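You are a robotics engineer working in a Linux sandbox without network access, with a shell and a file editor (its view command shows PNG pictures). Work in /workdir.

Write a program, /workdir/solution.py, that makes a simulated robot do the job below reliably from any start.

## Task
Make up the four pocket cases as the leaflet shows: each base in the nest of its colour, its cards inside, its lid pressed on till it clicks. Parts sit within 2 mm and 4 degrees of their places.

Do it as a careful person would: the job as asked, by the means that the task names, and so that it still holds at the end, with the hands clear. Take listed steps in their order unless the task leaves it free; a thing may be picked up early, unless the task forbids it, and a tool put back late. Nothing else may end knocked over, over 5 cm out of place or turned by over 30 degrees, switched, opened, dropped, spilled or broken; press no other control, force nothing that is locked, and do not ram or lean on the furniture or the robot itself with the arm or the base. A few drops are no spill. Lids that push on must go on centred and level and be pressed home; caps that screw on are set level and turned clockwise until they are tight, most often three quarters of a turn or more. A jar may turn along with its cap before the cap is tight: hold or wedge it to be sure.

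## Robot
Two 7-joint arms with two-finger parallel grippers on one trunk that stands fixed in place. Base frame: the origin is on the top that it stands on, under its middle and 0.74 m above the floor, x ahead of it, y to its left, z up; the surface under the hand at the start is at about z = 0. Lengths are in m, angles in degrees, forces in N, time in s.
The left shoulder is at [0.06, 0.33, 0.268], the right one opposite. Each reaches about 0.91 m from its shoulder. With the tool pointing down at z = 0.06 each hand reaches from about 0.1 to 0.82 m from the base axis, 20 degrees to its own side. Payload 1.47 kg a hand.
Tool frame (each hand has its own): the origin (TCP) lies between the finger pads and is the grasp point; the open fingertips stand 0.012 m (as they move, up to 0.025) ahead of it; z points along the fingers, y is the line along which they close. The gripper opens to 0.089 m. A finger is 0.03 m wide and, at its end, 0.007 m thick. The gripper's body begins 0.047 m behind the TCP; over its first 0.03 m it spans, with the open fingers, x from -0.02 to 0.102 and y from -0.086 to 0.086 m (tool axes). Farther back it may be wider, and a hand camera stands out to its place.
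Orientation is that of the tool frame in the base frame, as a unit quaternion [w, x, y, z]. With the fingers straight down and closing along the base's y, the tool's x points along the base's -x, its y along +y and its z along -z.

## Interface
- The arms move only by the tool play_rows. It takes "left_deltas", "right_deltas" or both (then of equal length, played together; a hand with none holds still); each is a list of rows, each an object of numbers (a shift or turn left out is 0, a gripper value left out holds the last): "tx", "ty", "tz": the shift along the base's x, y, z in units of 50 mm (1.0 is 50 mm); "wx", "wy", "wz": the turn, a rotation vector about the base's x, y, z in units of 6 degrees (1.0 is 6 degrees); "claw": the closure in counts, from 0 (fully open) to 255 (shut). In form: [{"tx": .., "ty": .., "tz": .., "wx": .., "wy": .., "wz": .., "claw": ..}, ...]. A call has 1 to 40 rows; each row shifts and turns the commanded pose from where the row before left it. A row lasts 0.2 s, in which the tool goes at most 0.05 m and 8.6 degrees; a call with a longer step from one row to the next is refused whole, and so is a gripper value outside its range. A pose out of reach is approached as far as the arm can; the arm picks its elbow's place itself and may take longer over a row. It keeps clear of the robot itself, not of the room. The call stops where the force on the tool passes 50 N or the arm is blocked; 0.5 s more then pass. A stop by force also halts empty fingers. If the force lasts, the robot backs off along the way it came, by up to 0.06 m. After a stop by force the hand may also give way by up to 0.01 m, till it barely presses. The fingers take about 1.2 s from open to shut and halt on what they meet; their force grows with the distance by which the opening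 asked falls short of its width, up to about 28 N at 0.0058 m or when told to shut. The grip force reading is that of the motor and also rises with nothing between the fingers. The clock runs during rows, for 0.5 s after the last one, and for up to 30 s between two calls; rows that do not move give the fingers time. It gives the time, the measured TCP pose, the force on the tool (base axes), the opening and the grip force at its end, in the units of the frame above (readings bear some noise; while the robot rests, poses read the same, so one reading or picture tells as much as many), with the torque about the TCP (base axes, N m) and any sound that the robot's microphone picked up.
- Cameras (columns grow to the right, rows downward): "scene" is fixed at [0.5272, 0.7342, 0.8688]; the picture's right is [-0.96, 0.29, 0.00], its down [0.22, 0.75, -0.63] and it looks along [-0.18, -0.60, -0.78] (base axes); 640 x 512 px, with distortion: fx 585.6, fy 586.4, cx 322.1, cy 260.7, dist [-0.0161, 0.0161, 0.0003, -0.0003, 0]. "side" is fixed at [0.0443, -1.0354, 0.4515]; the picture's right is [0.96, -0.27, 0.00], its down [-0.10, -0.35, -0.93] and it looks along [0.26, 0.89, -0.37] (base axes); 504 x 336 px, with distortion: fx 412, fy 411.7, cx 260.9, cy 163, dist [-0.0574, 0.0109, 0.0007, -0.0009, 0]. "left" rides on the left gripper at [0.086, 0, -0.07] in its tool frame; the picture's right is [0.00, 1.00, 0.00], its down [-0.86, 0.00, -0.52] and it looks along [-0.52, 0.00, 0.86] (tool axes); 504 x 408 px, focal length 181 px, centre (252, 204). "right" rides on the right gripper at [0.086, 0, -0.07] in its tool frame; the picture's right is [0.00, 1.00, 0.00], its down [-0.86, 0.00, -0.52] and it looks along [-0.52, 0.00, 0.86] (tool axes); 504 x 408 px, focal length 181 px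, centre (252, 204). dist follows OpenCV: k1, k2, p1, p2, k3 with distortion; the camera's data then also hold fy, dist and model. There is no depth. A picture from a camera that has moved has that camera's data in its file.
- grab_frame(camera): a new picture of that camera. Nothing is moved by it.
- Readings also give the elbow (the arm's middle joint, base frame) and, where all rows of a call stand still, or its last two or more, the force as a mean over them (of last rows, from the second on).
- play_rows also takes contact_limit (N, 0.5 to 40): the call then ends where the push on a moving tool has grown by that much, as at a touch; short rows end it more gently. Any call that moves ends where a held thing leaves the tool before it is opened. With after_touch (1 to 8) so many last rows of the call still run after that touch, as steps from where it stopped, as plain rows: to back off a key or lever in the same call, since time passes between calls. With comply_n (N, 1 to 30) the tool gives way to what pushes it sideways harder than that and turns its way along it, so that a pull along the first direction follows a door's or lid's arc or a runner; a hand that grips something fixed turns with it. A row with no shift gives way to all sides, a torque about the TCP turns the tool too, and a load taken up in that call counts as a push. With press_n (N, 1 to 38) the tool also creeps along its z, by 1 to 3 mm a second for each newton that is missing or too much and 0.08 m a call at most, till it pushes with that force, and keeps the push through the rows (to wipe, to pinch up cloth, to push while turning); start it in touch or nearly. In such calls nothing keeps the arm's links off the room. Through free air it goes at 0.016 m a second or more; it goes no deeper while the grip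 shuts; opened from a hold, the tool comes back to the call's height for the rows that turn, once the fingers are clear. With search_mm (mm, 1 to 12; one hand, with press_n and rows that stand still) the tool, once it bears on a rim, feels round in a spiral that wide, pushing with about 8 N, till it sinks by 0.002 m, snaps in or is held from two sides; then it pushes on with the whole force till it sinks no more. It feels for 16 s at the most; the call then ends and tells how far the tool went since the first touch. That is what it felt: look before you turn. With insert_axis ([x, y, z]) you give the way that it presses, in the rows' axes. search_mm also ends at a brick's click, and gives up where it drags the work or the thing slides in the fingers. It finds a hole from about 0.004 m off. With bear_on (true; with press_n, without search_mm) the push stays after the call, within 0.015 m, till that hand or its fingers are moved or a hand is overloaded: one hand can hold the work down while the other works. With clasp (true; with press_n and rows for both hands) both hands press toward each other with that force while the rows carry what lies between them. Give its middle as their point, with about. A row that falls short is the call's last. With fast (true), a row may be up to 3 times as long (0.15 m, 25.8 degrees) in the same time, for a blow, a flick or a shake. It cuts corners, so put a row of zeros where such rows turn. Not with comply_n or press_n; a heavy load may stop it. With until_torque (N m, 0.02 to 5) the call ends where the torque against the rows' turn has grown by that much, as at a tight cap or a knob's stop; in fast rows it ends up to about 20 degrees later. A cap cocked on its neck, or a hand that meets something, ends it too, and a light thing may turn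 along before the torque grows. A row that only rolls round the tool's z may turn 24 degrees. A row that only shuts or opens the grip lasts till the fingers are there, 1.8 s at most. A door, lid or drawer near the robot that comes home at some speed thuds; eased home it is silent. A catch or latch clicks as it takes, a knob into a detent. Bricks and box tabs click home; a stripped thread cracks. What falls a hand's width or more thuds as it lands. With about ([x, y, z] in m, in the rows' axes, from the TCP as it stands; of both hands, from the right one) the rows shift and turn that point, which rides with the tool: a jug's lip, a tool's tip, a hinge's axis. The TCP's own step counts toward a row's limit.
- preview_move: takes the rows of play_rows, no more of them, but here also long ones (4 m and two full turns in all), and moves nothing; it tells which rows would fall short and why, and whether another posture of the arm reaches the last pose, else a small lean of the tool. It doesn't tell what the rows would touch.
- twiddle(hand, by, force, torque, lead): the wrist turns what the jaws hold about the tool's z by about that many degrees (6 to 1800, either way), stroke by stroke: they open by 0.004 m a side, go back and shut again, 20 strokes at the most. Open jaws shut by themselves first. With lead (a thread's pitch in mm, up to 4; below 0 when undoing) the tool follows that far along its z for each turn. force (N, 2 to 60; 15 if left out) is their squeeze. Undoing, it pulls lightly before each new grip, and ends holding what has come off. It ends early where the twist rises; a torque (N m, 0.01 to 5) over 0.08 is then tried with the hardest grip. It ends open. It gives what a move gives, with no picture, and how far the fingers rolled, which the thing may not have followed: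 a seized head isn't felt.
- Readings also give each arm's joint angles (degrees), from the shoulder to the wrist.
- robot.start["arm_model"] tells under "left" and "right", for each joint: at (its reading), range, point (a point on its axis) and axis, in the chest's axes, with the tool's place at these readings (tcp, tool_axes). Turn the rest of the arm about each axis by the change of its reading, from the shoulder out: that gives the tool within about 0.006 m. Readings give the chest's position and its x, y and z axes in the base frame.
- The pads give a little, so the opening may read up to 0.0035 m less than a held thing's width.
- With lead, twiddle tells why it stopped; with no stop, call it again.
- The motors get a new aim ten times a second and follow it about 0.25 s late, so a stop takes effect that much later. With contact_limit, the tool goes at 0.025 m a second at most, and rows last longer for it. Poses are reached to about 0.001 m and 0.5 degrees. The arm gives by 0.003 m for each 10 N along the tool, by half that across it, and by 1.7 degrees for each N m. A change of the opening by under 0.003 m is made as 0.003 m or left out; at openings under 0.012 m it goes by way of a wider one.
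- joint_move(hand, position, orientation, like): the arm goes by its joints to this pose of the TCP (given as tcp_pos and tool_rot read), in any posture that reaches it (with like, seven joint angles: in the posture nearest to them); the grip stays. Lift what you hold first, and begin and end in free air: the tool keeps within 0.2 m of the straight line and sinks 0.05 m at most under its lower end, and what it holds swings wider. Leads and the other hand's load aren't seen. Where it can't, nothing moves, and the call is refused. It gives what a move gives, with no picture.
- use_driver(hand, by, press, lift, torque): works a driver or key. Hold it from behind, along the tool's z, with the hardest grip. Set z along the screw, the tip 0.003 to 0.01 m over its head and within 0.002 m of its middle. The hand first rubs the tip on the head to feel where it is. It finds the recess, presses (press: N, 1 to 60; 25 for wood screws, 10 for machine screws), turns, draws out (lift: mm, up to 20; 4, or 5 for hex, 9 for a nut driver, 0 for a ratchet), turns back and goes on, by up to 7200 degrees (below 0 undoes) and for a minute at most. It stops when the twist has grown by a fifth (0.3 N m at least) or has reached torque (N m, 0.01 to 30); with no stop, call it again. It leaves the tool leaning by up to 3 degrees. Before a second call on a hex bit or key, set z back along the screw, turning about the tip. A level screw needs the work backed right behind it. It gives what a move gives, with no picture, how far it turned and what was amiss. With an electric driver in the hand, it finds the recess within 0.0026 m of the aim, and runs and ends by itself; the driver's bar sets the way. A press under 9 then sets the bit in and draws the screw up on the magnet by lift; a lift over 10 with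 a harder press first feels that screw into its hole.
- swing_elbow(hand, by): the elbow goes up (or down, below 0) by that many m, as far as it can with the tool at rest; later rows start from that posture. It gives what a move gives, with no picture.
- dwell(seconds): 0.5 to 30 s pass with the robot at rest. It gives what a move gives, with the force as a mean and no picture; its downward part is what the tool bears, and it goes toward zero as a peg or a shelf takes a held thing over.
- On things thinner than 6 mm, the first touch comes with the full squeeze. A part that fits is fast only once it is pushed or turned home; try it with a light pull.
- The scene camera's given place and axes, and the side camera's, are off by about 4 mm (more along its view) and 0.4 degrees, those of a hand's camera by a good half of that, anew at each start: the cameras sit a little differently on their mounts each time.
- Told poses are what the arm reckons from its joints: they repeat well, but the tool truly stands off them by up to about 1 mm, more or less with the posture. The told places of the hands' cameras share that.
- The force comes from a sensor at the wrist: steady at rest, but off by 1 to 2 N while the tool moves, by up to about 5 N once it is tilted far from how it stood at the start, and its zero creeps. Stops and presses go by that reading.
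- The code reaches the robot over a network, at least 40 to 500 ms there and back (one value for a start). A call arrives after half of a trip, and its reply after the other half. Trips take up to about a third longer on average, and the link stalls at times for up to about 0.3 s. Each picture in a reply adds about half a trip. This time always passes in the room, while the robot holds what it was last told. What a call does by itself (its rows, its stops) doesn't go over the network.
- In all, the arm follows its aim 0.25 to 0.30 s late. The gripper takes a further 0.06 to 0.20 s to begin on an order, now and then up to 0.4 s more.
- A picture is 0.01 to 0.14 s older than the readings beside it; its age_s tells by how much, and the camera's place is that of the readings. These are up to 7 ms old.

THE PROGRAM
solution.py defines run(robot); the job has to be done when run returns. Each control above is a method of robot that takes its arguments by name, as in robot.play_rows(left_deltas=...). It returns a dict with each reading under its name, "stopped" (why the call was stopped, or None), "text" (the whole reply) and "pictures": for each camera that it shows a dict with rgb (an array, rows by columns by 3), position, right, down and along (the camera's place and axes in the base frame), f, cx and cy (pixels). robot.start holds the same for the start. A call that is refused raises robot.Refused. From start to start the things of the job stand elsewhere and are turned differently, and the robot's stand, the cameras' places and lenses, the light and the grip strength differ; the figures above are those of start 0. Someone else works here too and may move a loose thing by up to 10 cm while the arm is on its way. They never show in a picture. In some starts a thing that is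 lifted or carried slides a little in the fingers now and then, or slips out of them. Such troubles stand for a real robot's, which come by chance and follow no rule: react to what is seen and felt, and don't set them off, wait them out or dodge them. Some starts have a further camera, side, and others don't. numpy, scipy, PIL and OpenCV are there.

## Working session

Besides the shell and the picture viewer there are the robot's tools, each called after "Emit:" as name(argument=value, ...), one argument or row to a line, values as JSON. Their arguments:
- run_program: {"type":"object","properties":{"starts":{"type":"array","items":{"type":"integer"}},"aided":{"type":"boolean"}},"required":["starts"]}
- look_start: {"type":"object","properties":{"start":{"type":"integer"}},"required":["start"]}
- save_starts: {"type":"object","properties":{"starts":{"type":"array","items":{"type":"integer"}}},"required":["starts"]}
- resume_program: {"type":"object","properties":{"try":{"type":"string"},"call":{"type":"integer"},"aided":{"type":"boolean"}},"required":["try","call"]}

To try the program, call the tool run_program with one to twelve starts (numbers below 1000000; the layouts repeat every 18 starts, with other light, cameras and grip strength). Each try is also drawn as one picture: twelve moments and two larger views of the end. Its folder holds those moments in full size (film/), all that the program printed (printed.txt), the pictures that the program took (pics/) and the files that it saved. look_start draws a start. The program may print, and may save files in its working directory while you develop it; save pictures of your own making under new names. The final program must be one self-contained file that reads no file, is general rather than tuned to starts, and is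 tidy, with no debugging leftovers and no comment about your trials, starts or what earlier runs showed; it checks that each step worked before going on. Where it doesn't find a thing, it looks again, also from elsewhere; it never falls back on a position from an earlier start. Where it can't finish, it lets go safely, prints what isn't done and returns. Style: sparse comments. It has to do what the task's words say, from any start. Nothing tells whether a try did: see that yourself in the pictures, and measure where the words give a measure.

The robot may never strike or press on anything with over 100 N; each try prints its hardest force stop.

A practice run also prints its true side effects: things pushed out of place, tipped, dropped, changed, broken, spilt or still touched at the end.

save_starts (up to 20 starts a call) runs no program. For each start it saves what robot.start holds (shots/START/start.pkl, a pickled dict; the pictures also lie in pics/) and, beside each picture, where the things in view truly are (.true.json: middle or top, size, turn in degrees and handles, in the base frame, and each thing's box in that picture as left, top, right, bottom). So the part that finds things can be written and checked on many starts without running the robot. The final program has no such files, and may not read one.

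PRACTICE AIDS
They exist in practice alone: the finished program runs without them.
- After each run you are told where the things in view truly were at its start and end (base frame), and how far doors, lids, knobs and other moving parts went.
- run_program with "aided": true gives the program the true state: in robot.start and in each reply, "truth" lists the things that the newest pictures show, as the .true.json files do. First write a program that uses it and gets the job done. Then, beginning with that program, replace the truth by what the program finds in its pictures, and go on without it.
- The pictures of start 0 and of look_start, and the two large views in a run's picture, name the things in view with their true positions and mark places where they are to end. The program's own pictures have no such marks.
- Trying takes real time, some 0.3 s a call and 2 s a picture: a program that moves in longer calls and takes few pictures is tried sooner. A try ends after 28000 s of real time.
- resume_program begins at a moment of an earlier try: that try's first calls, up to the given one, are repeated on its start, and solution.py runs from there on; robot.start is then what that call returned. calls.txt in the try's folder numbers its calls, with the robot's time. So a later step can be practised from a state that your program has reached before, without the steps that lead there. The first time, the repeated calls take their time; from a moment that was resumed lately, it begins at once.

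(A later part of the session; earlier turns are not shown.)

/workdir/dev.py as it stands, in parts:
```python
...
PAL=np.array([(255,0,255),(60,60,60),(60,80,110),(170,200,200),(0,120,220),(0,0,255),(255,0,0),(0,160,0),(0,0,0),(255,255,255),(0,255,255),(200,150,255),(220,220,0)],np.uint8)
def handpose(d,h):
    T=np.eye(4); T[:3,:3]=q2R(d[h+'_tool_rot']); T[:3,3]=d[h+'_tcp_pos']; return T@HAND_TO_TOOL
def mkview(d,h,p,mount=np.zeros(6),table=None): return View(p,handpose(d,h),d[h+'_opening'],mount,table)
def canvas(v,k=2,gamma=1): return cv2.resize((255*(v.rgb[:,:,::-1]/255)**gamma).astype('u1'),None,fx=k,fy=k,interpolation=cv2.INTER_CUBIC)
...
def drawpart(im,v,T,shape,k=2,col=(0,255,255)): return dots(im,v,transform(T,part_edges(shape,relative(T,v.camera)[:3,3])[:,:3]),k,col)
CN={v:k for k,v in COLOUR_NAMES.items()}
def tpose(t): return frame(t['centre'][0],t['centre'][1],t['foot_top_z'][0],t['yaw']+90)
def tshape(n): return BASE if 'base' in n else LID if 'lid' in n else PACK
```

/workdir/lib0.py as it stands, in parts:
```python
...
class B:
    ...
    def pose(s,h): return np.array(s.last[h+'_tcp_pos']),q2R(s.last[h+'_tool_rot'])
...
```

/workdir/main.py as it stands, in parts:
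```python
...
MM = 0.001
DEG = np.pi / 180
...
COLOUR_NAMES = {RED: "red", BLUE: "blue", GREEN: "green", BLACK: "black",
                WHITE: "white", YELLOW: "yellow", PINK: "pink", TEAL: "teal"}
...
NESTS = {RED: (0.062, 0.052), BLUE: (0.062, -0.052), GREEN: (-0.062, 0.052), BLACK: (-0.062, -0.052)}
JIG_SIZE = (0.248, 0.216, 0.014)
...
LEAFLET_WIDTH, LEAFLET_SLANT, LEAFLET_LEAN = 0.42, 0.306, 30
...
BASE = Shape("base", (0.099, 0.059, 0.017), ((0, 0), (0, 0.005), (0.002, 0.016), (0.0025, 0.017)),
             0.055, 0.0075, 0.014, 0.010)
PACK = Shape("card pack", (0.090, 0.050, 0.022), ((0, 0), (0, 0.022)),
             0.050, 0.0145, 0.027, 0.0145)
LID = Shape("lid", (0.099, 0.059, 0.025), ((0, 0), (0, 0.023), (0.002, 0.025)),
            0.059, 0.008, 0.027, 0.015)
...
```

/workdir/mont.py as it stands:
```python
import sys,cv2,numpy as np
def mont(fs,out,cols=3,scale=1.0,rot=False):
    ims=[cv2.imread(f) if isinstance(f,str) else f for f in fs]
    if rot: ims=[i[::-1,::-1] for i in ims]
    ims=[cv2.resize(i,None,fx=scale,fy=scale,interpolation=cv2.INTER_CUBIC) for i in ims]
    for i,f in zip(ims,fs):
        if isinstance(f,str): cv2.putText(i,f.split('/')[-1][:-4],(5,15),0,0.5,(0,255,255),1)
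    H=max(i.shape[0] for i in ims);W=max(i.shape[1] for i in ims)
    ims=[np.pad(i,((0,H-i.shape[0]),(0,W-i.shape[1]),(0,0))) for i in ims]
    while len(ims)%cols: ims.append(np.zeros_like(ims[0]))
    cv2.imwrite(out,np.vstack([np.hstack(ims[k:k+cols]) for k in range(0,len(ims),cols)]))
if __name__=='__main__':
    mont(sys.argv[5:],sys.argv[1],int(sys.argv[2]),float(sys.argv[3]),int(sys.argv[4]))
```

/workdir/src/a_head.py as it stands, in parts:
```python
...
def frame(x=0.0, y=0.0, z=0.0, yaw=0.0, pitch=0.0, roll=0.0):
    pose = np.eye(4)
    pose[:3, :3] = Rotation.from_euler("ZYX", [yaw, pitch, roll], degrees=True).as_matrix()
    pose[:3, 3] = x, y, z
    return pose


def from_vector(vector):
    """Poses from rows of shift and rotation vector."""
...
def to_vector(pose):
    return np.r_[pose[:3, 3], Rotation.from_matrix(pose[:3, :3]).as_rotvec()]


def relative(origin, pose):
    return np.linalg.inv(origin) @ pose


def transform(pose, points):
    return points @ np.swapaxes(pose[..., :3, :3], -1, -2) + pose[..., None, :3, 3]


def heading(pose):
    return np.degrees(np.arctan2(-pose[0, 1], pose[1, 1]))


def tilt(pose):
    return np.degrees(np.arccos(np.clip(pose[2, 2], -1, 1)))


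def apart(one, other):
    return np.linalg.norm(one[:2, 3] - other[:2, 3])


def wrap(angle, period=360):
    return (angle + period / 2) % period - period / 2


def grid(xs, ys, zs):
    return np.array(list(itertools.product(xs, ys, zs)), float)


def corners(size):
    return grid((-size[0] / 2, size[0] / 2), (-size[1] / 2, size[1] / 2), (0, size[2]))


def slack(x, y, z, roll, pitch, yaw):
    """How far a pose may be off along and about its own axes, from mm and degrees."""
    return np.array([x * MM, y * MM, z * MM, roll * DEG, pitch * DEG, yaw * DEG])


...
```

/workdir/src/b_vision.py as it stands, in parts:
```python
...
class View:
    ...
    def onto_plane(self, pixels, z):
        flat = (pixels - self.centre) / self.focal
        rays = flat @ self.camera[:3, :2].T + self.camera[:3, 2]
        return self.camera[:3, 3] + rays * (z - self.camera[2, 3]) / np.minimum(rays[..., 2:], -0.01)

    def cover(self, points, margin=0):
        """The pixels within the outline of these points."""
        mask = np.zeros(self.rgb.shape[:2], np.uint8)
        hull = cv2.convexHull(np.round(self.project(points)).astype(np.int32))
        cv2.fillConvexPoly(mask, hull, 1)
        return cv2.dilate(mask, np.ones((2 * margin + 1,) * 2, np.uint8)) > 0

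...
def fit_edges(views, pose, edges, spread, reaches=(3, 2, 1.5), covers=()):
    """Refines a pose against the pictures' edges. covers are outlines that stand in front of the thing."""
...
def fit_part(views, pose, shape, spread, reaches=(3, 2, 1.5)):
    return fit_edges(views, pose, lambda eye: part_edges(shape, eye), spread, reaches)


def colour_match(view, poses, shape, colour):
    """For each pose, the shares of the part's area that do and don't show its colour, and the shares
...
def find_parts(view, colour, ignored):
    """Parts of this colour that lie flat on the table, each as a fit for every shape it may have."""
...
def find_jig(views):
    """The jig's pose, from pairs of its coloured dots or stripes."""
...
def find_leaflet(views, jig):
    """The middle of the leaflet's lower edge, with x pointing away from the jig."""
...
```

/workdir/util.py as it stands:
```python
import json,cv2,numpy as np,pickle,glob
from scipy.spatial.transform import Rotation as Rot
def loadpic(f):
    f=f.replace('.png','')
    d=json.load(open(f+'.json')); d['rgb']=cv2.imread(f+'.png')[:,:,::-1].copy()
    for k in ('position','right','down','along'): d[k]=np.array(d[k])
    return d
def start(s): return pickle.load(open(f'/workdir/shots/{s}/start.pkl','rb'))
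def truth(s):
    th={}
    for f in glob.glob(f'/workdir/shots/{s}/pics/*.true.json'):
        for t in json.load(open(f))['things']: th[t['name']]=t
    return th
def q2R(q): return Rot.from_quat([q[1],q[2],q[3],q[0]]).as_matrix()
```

View /workdir/a.png

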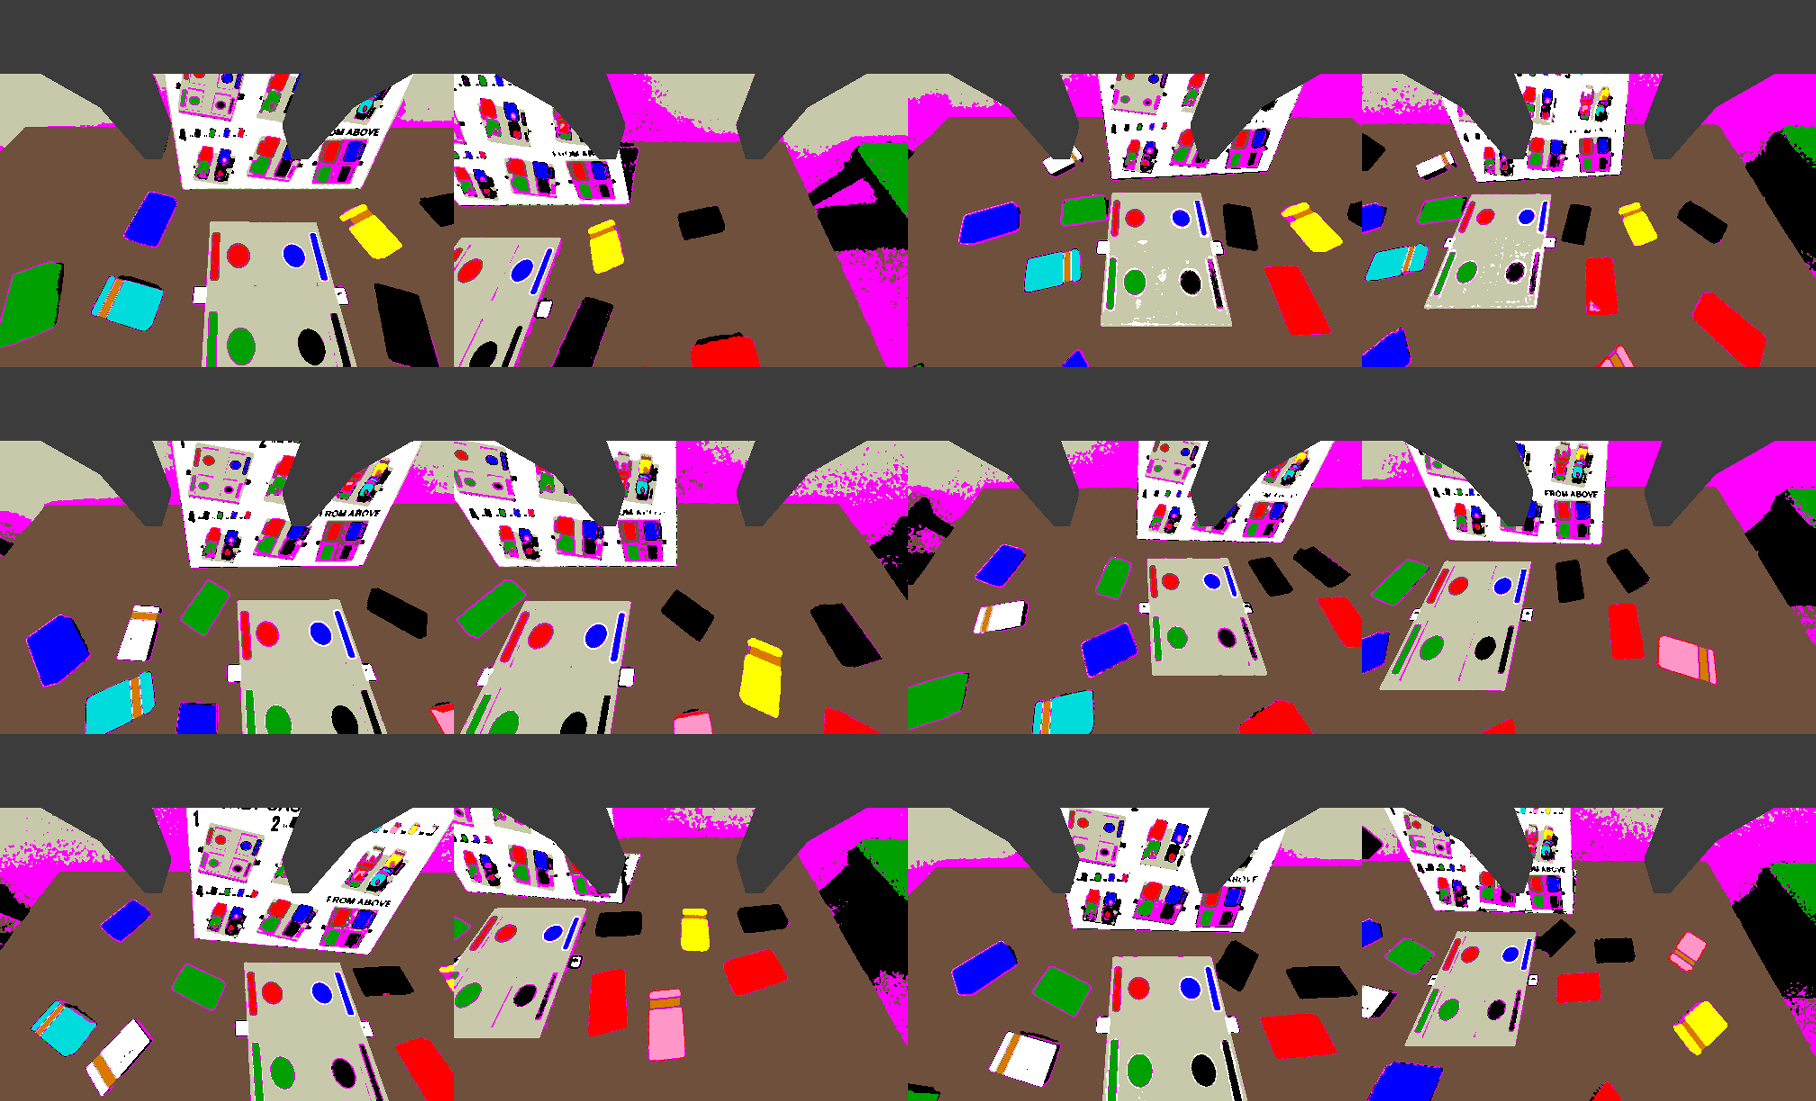

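```bash
cd /workdir; cat > t7.py <<'E'
from dev import *
import collections
C=collections.Counter(); E=collections.defaultdict(list); bad=[]
for s in range(36):
    st=start(s); th=truth(s); t0=time.time()
    V=[mkview(st,h,st['pictures'][h]) for h in('left','right')]
    J=find_jig(V); Lf=find_leaflet(V,J)
    far=[]
    for v in V:
        ign=v.cover(transform(J,corners(JIG_SIZE)),0)|v.cover(transform(Lf@frame(pitch=LEAFLET_LEAN),grid([0],(-.21,.21),(0,.306))),3)
        P=v.onto_plane(np.argwhere(cv2.erode((v.labels==TABLE).astype('u1'),np.ones((5,5))))[:,::-1],0); Q=transform(np.linalg.inv(J),P); far.append(np.percentile(Q[:,0],99.5))
        got=set()
        for c in COLOUR_NAMES:
            for fits in find_parts(v,c,ign):
                sh=max(fits,key=lambda k:fits[k].support); T=fits[sh].pose
                m=[(apart(T,tpose(t)),n) for n,t in th.items() if n.startswith(COLOUR_NAMES[c])]
                d,n=min(m) if m else (9,'')
                if d>.02: C['false']+=1; print(s,'false',COLOUR_NAMES[c],T[:2,3].round(3),round(fits[sh].support,2)); bad.append(drawpart(canvas(v,1),v,T,sh,1)); continue
                got.add(n); C['ok']+=1
                e=wrap(heading(T)-heading(tpose(th[n])),360 if sh is PACK else 180); E[sh.name].append((d*1000,e,fits[sh].support))
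                if abs(e)>5: print(s,n,'yaw',e); bad.append(drawpart(canvas(v,1),v,T,sh,1))
                if sh is not tshape(n): C['kind '+COLOUR_NAMES[c]]+=1; print(s,n,'kind',{k.name:round(f.support,2) for k,f in fits.items()},round(np.linalg.norm(v.camera[:3,3]-T[:3,3]),2))
        for n,t in th.items():
            if n=='leaflet' or n in got: continue
            r,w,_,_=colour_match(v,tpose(t)[None],tshape(n),CN[n.split()[0]])
            if r[0]+w[0]>.8: C['miss']+=1; print(s,'miss',n,np.round(colour_match(v,tpose(t)[None],tshape(n),CN[n.split()[0]]),2).ravel()); bad.append(drawpart(canvas(v,1),v,tpose(t),tshape(n),1))
    if s<18: print(s,'far edge rel jig',np.round(far,3),'abs',round(far[0]+J[:2,3]@J[:2,0],3),'leaflet',relative(J,Lf)[0,3].round(3),'%.1fs'%(time.time()-t0))
print(C)
for k,e in E.items(): print(k,np.percentile(np.abs(e),[5,50,95,100],axis=0).round(2).T.tolist())
if bad: mont(bad[:12],'a.png',4,.9,True)
E
python3 t7.py
```

```text
0 blue pocket case lid kind {'base': np.float64(0.71), 'lid': np.float64(0.67)} 0.39
0 black pocket case base kind {'base': np.float64(0.46), 'lid': np.float64(0.67)} 0.43
0 false black [ 0.713 -0.262] 0.33
0 far edge rel jig [0.407 0.404] abs 0.765 leaflet 0.206 0.9s
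1 green pocket case base kind {'base': np.float64(0.49), 'lid': np.float64(0.64)} 0.4
1 black pocket case base kind {'base': np.float64(0.38), 'lid': np.float64(0.66)} 0.44
1 green pocket case base kind {'base': np.float64(0.55), 'lid': np.float64(0.67)} 0.58
1 false black [0.636 0.55 ] 0.56
1 far edge rel jig [0.404 0.403] abs 0.759 leaflet 0.183 1.2s
2 black pocket case base kind {'base': np.float64(0.59), 'lid': np.float64(0.75)} 0.51
2 false teal [0.241 0.36 ] 0.61
2 miss teal card pack [0.88 0.1  0.1  0.53]
2 black pocket case lid kind {'base': np.float64(0.84), 'lid': np.float64(0.73)} 0.47
2 false black [ 0.55  -0.668] 0.39
2 false black [ 0.519 -0.652] 0.23
2 far edge rel jig [0.413 0.407] abs 0.717 leaflet 0.211 1.0s
3 false red [ 0.33  -0.155] 0.64
3 false black [0.635 0.977] 0.37
3 teal card pack yaw 6.136240173535555
3 far edge rel jig [0.409 0.406] abs 0.767 leaflet 0.19 1.2s
4 red pocket case base yaw -7.560094110021566
4 far edge rel jig [0.409 0.4  ] abs 0.766 leaflet 0.166 0.8s
5 far edge rel jig [0.412 0.402] abs 0.769 leaflet 0.195 1.1s
6 green pocket case base kind {'base': np.float64(0.59), 'lid': np.float64(0.61)} 0.44
6 false black [ 0.503 -0.662] 0.08
6 far edge rel jig [0.4  0.41] abs 0.753 leaflet 0.202 1.1s
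7 blue pocket case base kind {'base': np.float64(0.48), 'lid': np.float64(0.63)} 0.54
7 green pocket case lid kind {'base': np.float64(0.8), 'lid': np.float64(0.57)} 0.41
7 green pocket case base kind {'base': np.float64(0.53), 'lid': np.float64(0.59)} 0.59
7 false white [0.042 0.362] 0.29
7 black pocket case base kind {'base': np.float64(0.45), 'lid': np.float64(0.62)} 0.36
7 far edge rel jig [0.397 0.403] abs 0.704 leaflet 0.187 0.7s
8 green pocket case base kind {'base': np.float64(0.48), 'lid': np.float64(0.48)} 0.44
8 black pocket case base kind {'base': np.float64(0.6), 'lid': np.float64(0.69)} 0.49
8 false black [0.546 0.839] 0.41
8 false black [ 0.395 -0.375] 0.55
8 far edge rel jig [0.403 0.411] abs 0.708 leaflet 0.188 0.8s
9 green pocket case base kind {'base': np.float64(0.55), 'lid': np.float64(0.57)} 0.33
9 black pocket case lid kind {'base': np.float64(0.48), 'lid': np.float64(0.46)} 0.58
9 far edge rel jig [0.411 0.408] abs 0.765 leaflet 0.201 1.1s
10 miss white card pack [0.  1.  0.  0.5]
10 miss blue pocket case lid [0.77 0.23 0.   0.27]
10 false black [ 0.54  -0.858] 0.34
10 far edge rel jig [0.615 0.408] abs 0.968 leaflet 0.173 1.1s
11 blue pocket case base kind {'base': np.float64(0.52), 'lid': np.float64(0.63)} 0.41
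11 false teal [0.166 0.38 ] 0.73
11 miss teal card pack [0.7  0.18 0.   0.67]
11 red pocket case lid kind {'base': np.float64(0.81), 'lid': np.float64(0.72)} 0.45
11 green pocket case base kind {'base': np.float64(0.49), 'lid': np.float64(0.66)} 0.52
11 false black [ 0.479 -0.661] 0.08
11 far edge rel jig [0.403 0.398] abs 0.712 leaflet 0.188 1.3s
12 red pocket case base kind {'base': np.float64(0.57), 'lid': np.float64(0.63)} 0.65
12 black pocket case lid kind {'base': np.float64(0.73), 'lid': np.float64(0.62)} 0.36
12 false black [ 0.489 -0.562] 0.12
12 far edge rel jig [0.408 0.402] abs 0.764 leaflet 0.188 1.0s
13 green pocket case base kind {'base': np.float64(0.54), 'lid': np.float64(0.64)} 0.37
13 red pocket case lid kind {'base': np.float64(0.75), 'lid': np.float64(0.65)} 0.44
13 green pocket case base yaw 9.383323573305617
13 far edge rel jig [0.418 0.387] abs 0.57 leaflet 0.188 1.0s
14 blue pocket case lid kind {'base': np.float64(0.67), 'lid': np.float64(0.63)} 0.51
14 green pocket case base kind {'base': np.float64(0.45), 'lid': np.float64(0.59)} 0.4
14 black pocket case base kind {'base': np.float64(0.4), 'lid': np.float64(0.44)} 0.53
14 red pocket case base kind {'base': np.float64(0.58), 'lid': np.float64(0.78)} 0.37
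14 red pocket case lid kind {'base': np.float64(0.96), 'lid': np.float64(0.63)} 0.37
14 false green [0.391 0.05 ] 0.47
14 far edge rel jig [0.398 0.396] abs 0.756 leaflet 0.168 1.2s
15 false black [ 0.466 -0.759] 0.27
15 far edge rel jig [0.407 0.4  ] abs 0.763 leaflet 0.193 0.9s
16 green pocket case lid kind {'base': np.float64(0.7), 'lid': np.float64(0.59)} 0.45
16 green pocket case base kind {'base': np.float64(0.51), 'lid': np.float64(0.58)} 0.44
16 black pocket case base kind {'base': np.float64(0.63), 'lid': np.float64(0.7)} 0.59
16 false black [0.451 0.861] 0.51
16 far edge rel jig [0.403 0.406] abs 0.758 leaflet 0.186 0.9s
17 red pocket case base kind {'base': np.float64(0.67), 'lid': np.float64(0.69)} 0.54
17 false green [ 0.368 -0.06 ] 0.64
17 miss green pocket case base [0.76 0.19 0.   0.57]
17 far edge rel jig [0.41  0.409] abs 0.763 leaflet 0.176 0.9s
18 red pocket case lid kind {'base': np.float64(0.85), 'lid': np.float64(0.45)} 0.32
19 green pocket case base kind {'base': np.float64(0.48), 'lid': np.float64(0.57)} 0.44
19 green pocket case base kind {'base': np.float64(0.61), 'lid': np.float64(0.66)} 0.55
19 false black [ 0.474 -0.671] 0.08
20 black pocket case base kind {'base': np.float64(0.46), 'lid': np.float64(0.74)} 0.52
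20 green pocket case base kind {'base': np.float64(0.63), 'lid': np.float64(0.7)} 0.56
20 false black [ 0.438 -0.659] 0.21
21 green pocket case lid kind {'base': np.float64(0.54), 'lid': np.float64(0.5)} 0.55
21 black pocket case lid kind {'base': np.float64(0.84), 'lid': np.float64(0.82)} 0.36
22 red pocket case base kind {'base': np.float64(0.62), 'lid': np.float64(0.69)} 0.52
22 black pocket case base kind {'base': np.float64(0.58), 'lid': np.float64(0.6)} 0.51
22 false yellow [ 0.426 -0.484] 0.44
22 red pocket case base kind {'base': np.float64(0.55), 'lid': np.float64(0.7)} 0.52
22 black pocket case base kind {'base': np.float64(0.57), 'lid': np.float64(0.79)} 0.59
23 false black [ 0.432 -0.437] 0.4
23 black pocket case base kind {'base': np.float64(0.53), 'lid': np.float64(0.56)} 0.46
23 false black [ 0.673 -0.343] 0.58
23 false white [ 0.251 -0.116] 0.32
24 green pocket case base kind {'base': np.float64(0.45), 'lid': np.float64(0.64)} 0.32
24 black pocket case base kind {'base': np.float64(0.5), 'lid': np.float64(0.63)} 0.44
24 black pocket case lid kind {'base': np.float64(0.77), 'lid': np.float64(0.51)} 0.4
25 green pocket case lid kind {'base': np.float64(0.77), 'lid': np.float64(0.71)} 0.35
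25 green pocket case base kind {'base': np.float64(0.68), 'lid': np.float64(0.75)} 0.56
25 green pocket case base kind {'base': np.float64(0.47), 'lid': np.float64(0.6)} 0.56
25 false black [ 0.564 -0.525] 0.23
25 false black [ 0.532 -0.516] 0.15
26 black pocket case base kind {'base': np.float64(0.33), 'lid': np.float64(0.63)} 0.46
26 false green [0.363 0.273] 0.44
27 blue pocket case base kind {'base': np.float64(0.72), 'lid': np.float64(0.75)} 0.41
27 green pocket case lid kind {'base': np.float64(0.53), 'lid': np.float64(0.46)} 0.58
27 green pocket case base kind {'base': np.float64(0.51), 'lid': np.float64(0.56)} 0.42
27 yellow card pack yaw 38.07587421575039
27 green pocket case base kind {'base': np.float64(0.28), 'lid': np.float64(0.64)} 0.53
27 false black [ 0.553 -0.767] 0.14
28 false red [ 0.32  -0.369] 0.49
28 black pocket case base kind {'base': np.float64(0.56), 'lid': np.float64(0.72)} 0.43
28 false black [ 0.486 -0.868] 0.07
29 black pocket case lid kind {'base': np.float64(0.73), 'lid': np.float64(0.65)} 0.4
30 red pocket case base kind {'base': np.float64(0.43), 'lid': np.float64(0.62)} 0.69
30 blue pocket case base kind {'base': np.float64(0.79), 'lid': np.float64(0.86)} 0.43
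30 green pocket case base kind {'base': np.float64(0.56), 'lid': np.float64(0.59)} 0.49
30 red pocket case base kind {'base': np.float64(0.49), 'lid': np.float64(0.71)} 0.41
30 false black [ 0.533 -0.578] 0.15
31 green pocket case base kind {'base': np.float64(0.36), 'lid': np.float64(0.41)} 0.31
31 black pocket case base kind {'base': np.float64(0.54), 'lid': np.float64(0.64)} 0.49
31 false black [ 0.981 -0.703] 0.4
31 red pocket case lid kind {'base': np.float64(0.64), 'lid': np.float64(0.54)} 0.41
31 false black [ 0.803 -0.865] 0.66
32 green pocket case lid kind {'base': np.float64(0.73), 'lid': np.float64(0.71)} 0.49
32 green pocket case base kind {'base': np.float64(0.5), 'lid': np.float64(0.53)} 0.41
32 black pocket case base kind {'base': np.float64(0.47), 'lid': np.float64(0.77)} 0.48
32 black pocket case base kind {'base': np.float64(0.37), 'lid': np.float64(0.6)} 0.5
32 black pocket case lid yaw 14.35617591975668
33 green pocket case base kind {'base': np.float64(0.37), 'lid': np.float64(0.8)} 0.59
34 green pocket case lid kind {'base': np.float64(0.76), 'lid': np.float64(0.57)} 0.48
34 green pocket case base kind {'base': np.float64(0.66), 'lid': np.float64(0.7)} 0.42
34 false black [ 0.481 -0.288] 0.48
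34 false black [ 0.615 -0.59 ] 0.59
35 false red [ 0.223 -0.415] 0.61
35 black pocket case base kind {'base': np.float64(0.4), 'lid': np.float64(0.61)} 0.58
35 false black [0.48  0.484] 0.19
35 miss red pocket case base [0.68 0.15 0.03 0.57]
35 false red [ 0.213 -0.453] 0.67
35 false black [ 0.073 -0.356] 0.45
35 false white [-0.094 -0.743] 0.4
35 miss red pocket case base [0.77 0.23 0.13 0.8 ]
Counter({'ok': 386, 'false': 41, 'kind green': 30, 'kind black': 24, 'kind red': 12, 'miss': 7, 'kind blue': 6})
base [[0.95, 3.26, 13.45, 19.75], [0.04, 0.39, 2.47, 9.38], [0.5, 0.73, 0.96, 0.98]]
lid [[1.0, 4.63, 16.65, 19.67], [0.08, 0.39, 1.34, 14.36], [0.56, 0.75, 0.97, 0.98]]
card pack [[0.71, 3.0, 6.52, 16.15], [0.05, 0.3, 1.04, 38.08], [0.46, 0.68, 0.81, 0.95]]
```

```bash
cd /workdir; cat >> src/b_vision.py <<'E'

def calibrate(sightings, jig, mount):
    """The jig's pose and the camera's offset on its mount that best explain one hand's views of the jig."""
    scatter = np.diag(slack(0.4, 0.4, 0.4, 0.06, 0.06, 0.06) ** 2)
    weights = [np.linalg.cholesky(np.linalg.inv(np.linalg.inv(information) + scatter)).T
               for _, _, information in sightings]

    def errors(x):
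        place = frame(x[0], x[1], yaw=x[2] / DEG)
        misses = [weight @ to_vector(relative(place, told @ from_vector(x[3:]) @ seen))
                  for weight, (told, seen, _) in zip(weights, sightings)]
        return np.concatenate(misses + [x[3:] / slack(3, 3, 3, 0.4, 0.4, 0.4)])

    x = least_squares(errors, np.r_[jig[:2, 3], heading(jig) * DEG, mount], x_scale=MM, loss="soft_l1", f_scale=2).x
    return frame(x[0], x[1], yaw=x[2] / DEG), x[3:]

E
cat >> dev.py <<'E'
def calib(L,ks,verbose=True):
    mount=np.zeros(6); S=[]; J=None
    for k in ks:
        v=mkview(*L[k],mount)
        if J is None: J=find_jig([v])
        f=fit_edges([v],J,jig_edges,slack(5,5,5,1,1,1),(4,3,2,1.5))
        S.append((v.told,relative(v.camera,f.pose),f.information)); J,mount=calibrate(S,J,mount)
        if verbose: print(k,round(f.support,2),J[:2,3].round(4),round(heading(J),2),(mount/slack(1,1,1,1,1,1)).round(2))
    if verbose:
        for t,s,_ in S: print((to_vector(relative(J,t@from_vector(mount)@s))/slack(1,1,1,1,1,1)).round(2))
    return J,mount
E
cat > t8.py <<'E'
from dev import *
np.set_printoptions(suppress=True,linewidth=150)
L=pickle.load(open('runs/004_start0/log.pkl','rb')); calib(L,range(12))
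L=pickle.load(open('runs/005_start12/log.pkl','rb')); calib(L,range(4)); calib(L,[25,23,24,26])
for k in (0,1,2,3,23,24,25,26): d,h,p=L[k]; print(d[h+'_tcp_pos'],round(heading(handpose(d,h))),round(tilt(handpose(d,h))))
E
python3 t8.py
```

```text
0 0.97 [ 0.3568 -0.0516] -0.13 [ 0.    2.01 -3.68  0.26 -0.04 -0.02]
1 0.97 [ 0.3569 -0.0518] -0.14 [ 0.03  2.01 -3.85  0.23 -0.07 -0.04]
2 0.96 [ 0.3567 -0.0516] -0.03 [ 0.08  1.99 -3.84  0.24 -0.02 -0.13]
3 0.97 [ 0.3555 -0.0515] -0.01 [ 0.12  0.95 -4.47  0.25 -0.01 -0.14]
4 0.95 [ 0.3553 -0.0493] -0.02 [ 2.18  0.74 -4.55  0.26  0.01 -0.12]
5 0.96 [ 0.3554 -0.0492] -0.03 [ 2.21  0.84 -4.45  0.27  0.03 -0.08]
6 0.97 [ 0.3555 -0.0491] -0.01 [ 2.17  0.95 -4.35  0.28  0.06 -0.1 ]
7 0.98 [ 0.3555 -0.0491] -0.02 [ 2.08  0.91 -4.35  0.27  0.08 -0.08]
8 0.98 [ 0.3556 -0.0492] -0.02 [ 1.97  0.83 -4.33  0.25  0.08 -0.08]
9 0.95 [ 0.3555 -0.0492] -0.03 [ 1.96  0.71 -4.35  0.22  0.08 -0.06]
10 0.98 [ 0.3555 -0.0492] -0.03 [ 1.94  0.71 -4.32  0.22  0.09 -0.05]
11 0.98 [ 0.3555 -0.0492] -0.04 [ 1.95  0.7  -4.34  0.22  0.08 -0.05]
[ 0.   -0.   -0.15  0.1  -0.1  -0.  ]
[-0.04 -0.16 -0.39  0.16  0.01 -0.02]
[-0.34 -0.1  -0.25  0.14 -0.07  0.01]
[ 0.06 -0.07 -0.24  0.1  -0.02 -0.02]
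[-0.16  0.08 -0.12  0.12 -0.02 -0.  ]
[-0.07  0.08  0.05  0.06 -0.07  0.02]
[ 0.17 -0.04  0.2   0.11 -0.04  0.  ]
[-0.13  0.02  0.01  0.08 -0.06 -0.01]
[ 0.18 -0.25  0.32  0.05 -0.17  0.01]
[-0.11 -0.    0.25  0.08 -0.15  0.01]
[ 0.04  0.02  0.26  0.09 -0.09 -0.  ]
[ 0.13 -0.18 -0.21  0.1   0.01 -0.  ]
0 0.93 [0.3534 0.1513] -0.23 [ 0.   -1.67  2.97 -0.2  -0.06 -0.04]
1 0.93 [0.3543 0.1498] -0.23 [-1.27 -0.87  3.33 -0.2  -0.1  -0.06]
2 0.94 [0.3546 0.1496] -0.3 [-1.21 -0.41  3.46 -0.2  -0.14 -0.01]
3 0.94 [0.3546 0.1496] -0.25 [-1.35 -0.36  3.61 -0.2  -0.1  -0.05]
[ 0.2   0.14  0.22 -0.01  0.04  0.01]
[-0.08 -0.35 -0.1   0.01 -0.02  0.  ]
[ 0.06  0.05 -0.39 -0.1   0.03  0.  ]
[-0.17  0.18  0.46 -0.04  0.06 -0.01]
25 0.97 [0.3561 0.1501] 0.07 [-0.    0.16 -0.26 -0.01  0.08  0.05]
23 0.98 [0.3557 0.1501] 0.05 [-0.15 -0.26 -0.6  -0.04  0.12  0.07]
24 0.98 [0.3558 0.15  ] -0.03 [-0.06 -0.25 -0.57 -0.05  0.08  0.13]
26 0.98 [0.3556 0.1499] -0.19 [-0.12 -0.2  -0.59 -0.06  0.    0.28]
[ 0.06 -0.01  0.11  0.02 -0.05  0.02]
[-0.16 -0.13  0.1   0.06 -0.16 -0.04]
[ 0.24 -0.07  0.07 -0.04 -0.02 -0.04]
[-0.21  0.15 -0.05  0.01 -0.01  0.04]
[0.416, 0.1702, 0.1505] 0 0
[0.393, 0.0946, 0.0893] -60 0
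[0.2754, 0.1277, 0.1507] -150 0
[0.396, 0.1534, 0.1203] -20 25
[0.2439, 0.1707, 0.1499] -180 0
[0.3309, 0.2556, 0.0896] 90 0
[0.3862, 0.1703, 0.1501] 0 0
[0.3972, 0.1785, 0.1201] 10 25
```

```bash
cd /workdir; cat > t9.py <<'E'
from dev import *
np.set_printoptions(suppress=True,linewidth=150)
U=slack(1,1,1,1,1,1)
L=pickle.load(open('runs/005_start12/log.pkl','rb')); J,m=calib(L,[25,23,24,26],False)
tab=mkview(*L[25],m).table
L=pickle.load(open('runs/006_start12/log.pkl','rb')); ims=[]
for ks,sh,c in ((range(0,8),BASE,GREEN),(range(8,16),PACK,WHITE),(range(16,27),LID,GREEN)):
    for i,k in enumerate(ks):
        v=mkview(*L[k],m,tab)
        if i<3:
            F=find_parts(v,c,np.zeros_like(v.blocked)); F=min(F,key=lambda f:apart(f[sh].pose,v.hand)); f=F[sh]
            print(k,sh.name,'table',(f.pose[:3,3]*1000).round(2),round(heading(f.pose),2),{s.name:round(x.support,2) for s,x in F.items()})
            T=f.pose
            if abs(wrap(heading(T)-heading(v.hand)))>90 and sh is not PACK: T=T@frame(yaw=180)
            G=relative(v.hand,T)
            if i<2: 
                g=fit_part([v],T,sh,slack(10,1,5,.3,10,.5)); print('   free',(to_vector(relative(T,g.pose))/U).round(2)); 
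                if i==1: ims.append(drawpart(canvas(v,4,.6),v,T,sh,4)[600:1300,700:1330])
                continue
        if k in(7,15,26): G=relative(v.hand,J@frame(*NESTS[GREEN],sh.seat,180*(sh is PACK)))
        T=v.hand@G
        f=fit_part([v],T,sh,slack(10,1,5,.3,10,.5),(4,3,2,1.5)); s=''
        if apart(v.hand,J)<.15:
            j=fit_edges([v],J,jig_edges,slack(2,2,2,.3,.3,.3),(3,2,1.5),[transform(f.pose,corners(sh.size))])
            s=('jig',(to_vector(relative(J,j.pose))/U).round(2),round(j.support,2),'rel',(to_vector(relative(j.pose@frame(*NESTS[GREEN],sh.seat),f.pose@frame(yaw=180*(sh is PACK))))/U).round(2))
        print(k,'inhand',(to_vector(relative(T,f.pose))/U).round(2),round(f.support,2),*s)
        if i==4 or k in(7,15,26): ims.append(drawpart(canvas(v,4,.6),v,f.pose,sh,4)[600:1300,700:1330])
mont(ims,'a.png',3,.8,True)
E
python3 t9.py
```

```text
0 base table [290.29 433.28  -0.21] -75.83 {'base': np.float64(0.66), 'lid': np.float64(0.46)}
   free [ 4.27 -0.24 -6.35  0.03 -4.56 -0.22]
1 base table [290.61 428.65  -0.14] 104.23 {'base': np.float64(0.37), 'lid': np.float64(0.32)}
   free [ 0.74 -0.84 -2.57  0.01  0.04 -0.  ]
2 base table [290.99 429.22  -0.01] 105.14 {'base': np.float64(0.3), 'lid': np.float64(0.28)}
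2 inhand [ 1.26 -0.36  0.05  0.07 -4.34 -0.03] 0.5
3 inhand [ 0.06 -0.22  0.58  0.07 -4.81  0.09] 0.48
4 inhand [ 0.95  0.52 -0.08  0.02  2.19 -0.3 ] 0.49 jig [-0.12 -0.57 -0.26  0.01  0.    0.02] 0.96 rel [-5.    1.73 45.26  0.62  2.01  0.89]
5 inhand [-0.07 -0.32 -0.23  0.04  0.09 -0.78] 0.62 jig [-0.04 -0.35 -0.74 -0.08  0.1   0.02] 0.93 rel [-6.95  0.38  8.15  0.26 -0.09  0.41]
6 inhand [ 0.33  0.02 -0.56  0.    0.26 -0.19] 0.48 jig [-0.18 -0.41 -0.5  -0.08  0.08 -0.01] 0.92 rel [-6.27  0.75 -0.69  0.17  0.17  1.01]
7 inhand [-0.81 -0.06  1.28 -0.    2.66 -0.02] 0.89 jig [ 0.09 -0.14 -0.4   0.02 -0.01  0.01] 0.95 rel [-0.89  0.09  1.68 -0.02  2.67 -0.03]
8 card pack table [428.1  362.16  -0.1 ] -95.71 {'card pack': np.float64(0.82)}
   free [-2.31  0.05 -1.02  0.    3.07  0.06]
9 card pack table [427.44 362.13   0.37] -96.71 {'card pack': np.float64(0.45)}
   free [-1.01  0.68 -0.33  0.03  1.32  0.59]Traceback (most recent call last):
  File "/workdir/t9.py", line 11, in <module>
    F=find_parts(v,c,np.zeros_like(v.blocked)); F=min(F,key=lambda f:apart(f[sh].pose,v.hand)); f=F[sh]
                                                  ~~~^^^^^^^^^^^^^^^^^^^^^^^^^^^^^^^^^^^^^^^^^
ValueError: min() iterable argument is empty
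```

View /workdir/a.png

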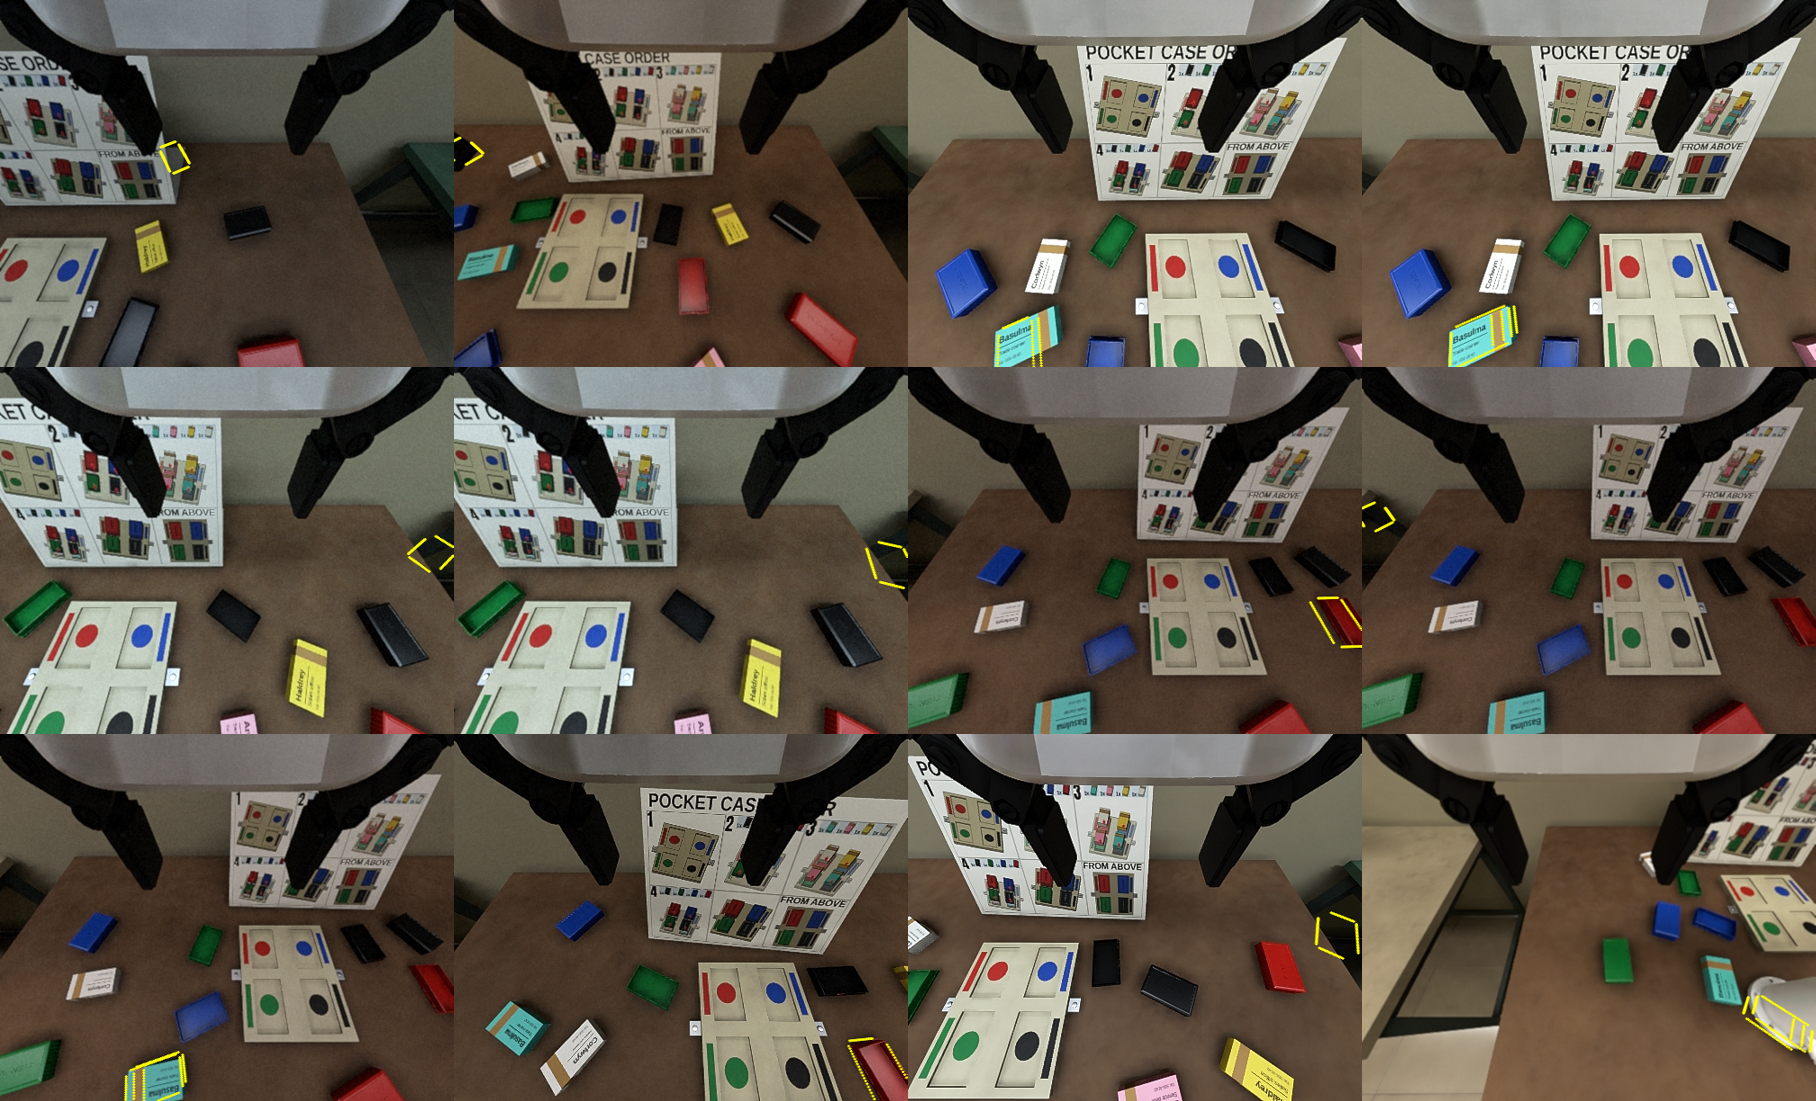

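```bash
cd /workdir; cat > t10.py <<'E'
from dev import *
L=pickle.load(open('runs/005_start12/log.pkl','rb')); J,m=calib(L,[25,23,24,26],False)
tab=mkview(*L[25],m).table
L=pickle.load(open('runs/006_start12/log.pkl','rb')); ims=[];lab=[]
for k in (0,2,4,7,10,12,18,20):
    v=mkview(*L[k],m,tab); ims.append(canvas(v,4,.55)[560:1240,740:1290]); lab.append(cv2.resize(PAL[v.labels],None,fx=4,fy=4,interpolation=0)[560:1240,740:1290])
mont(ims,'a.png',4,.9,True); mont(lab,'b.png',8,.4,True)
E
python3 t10.py
```

```text
(no output)
```

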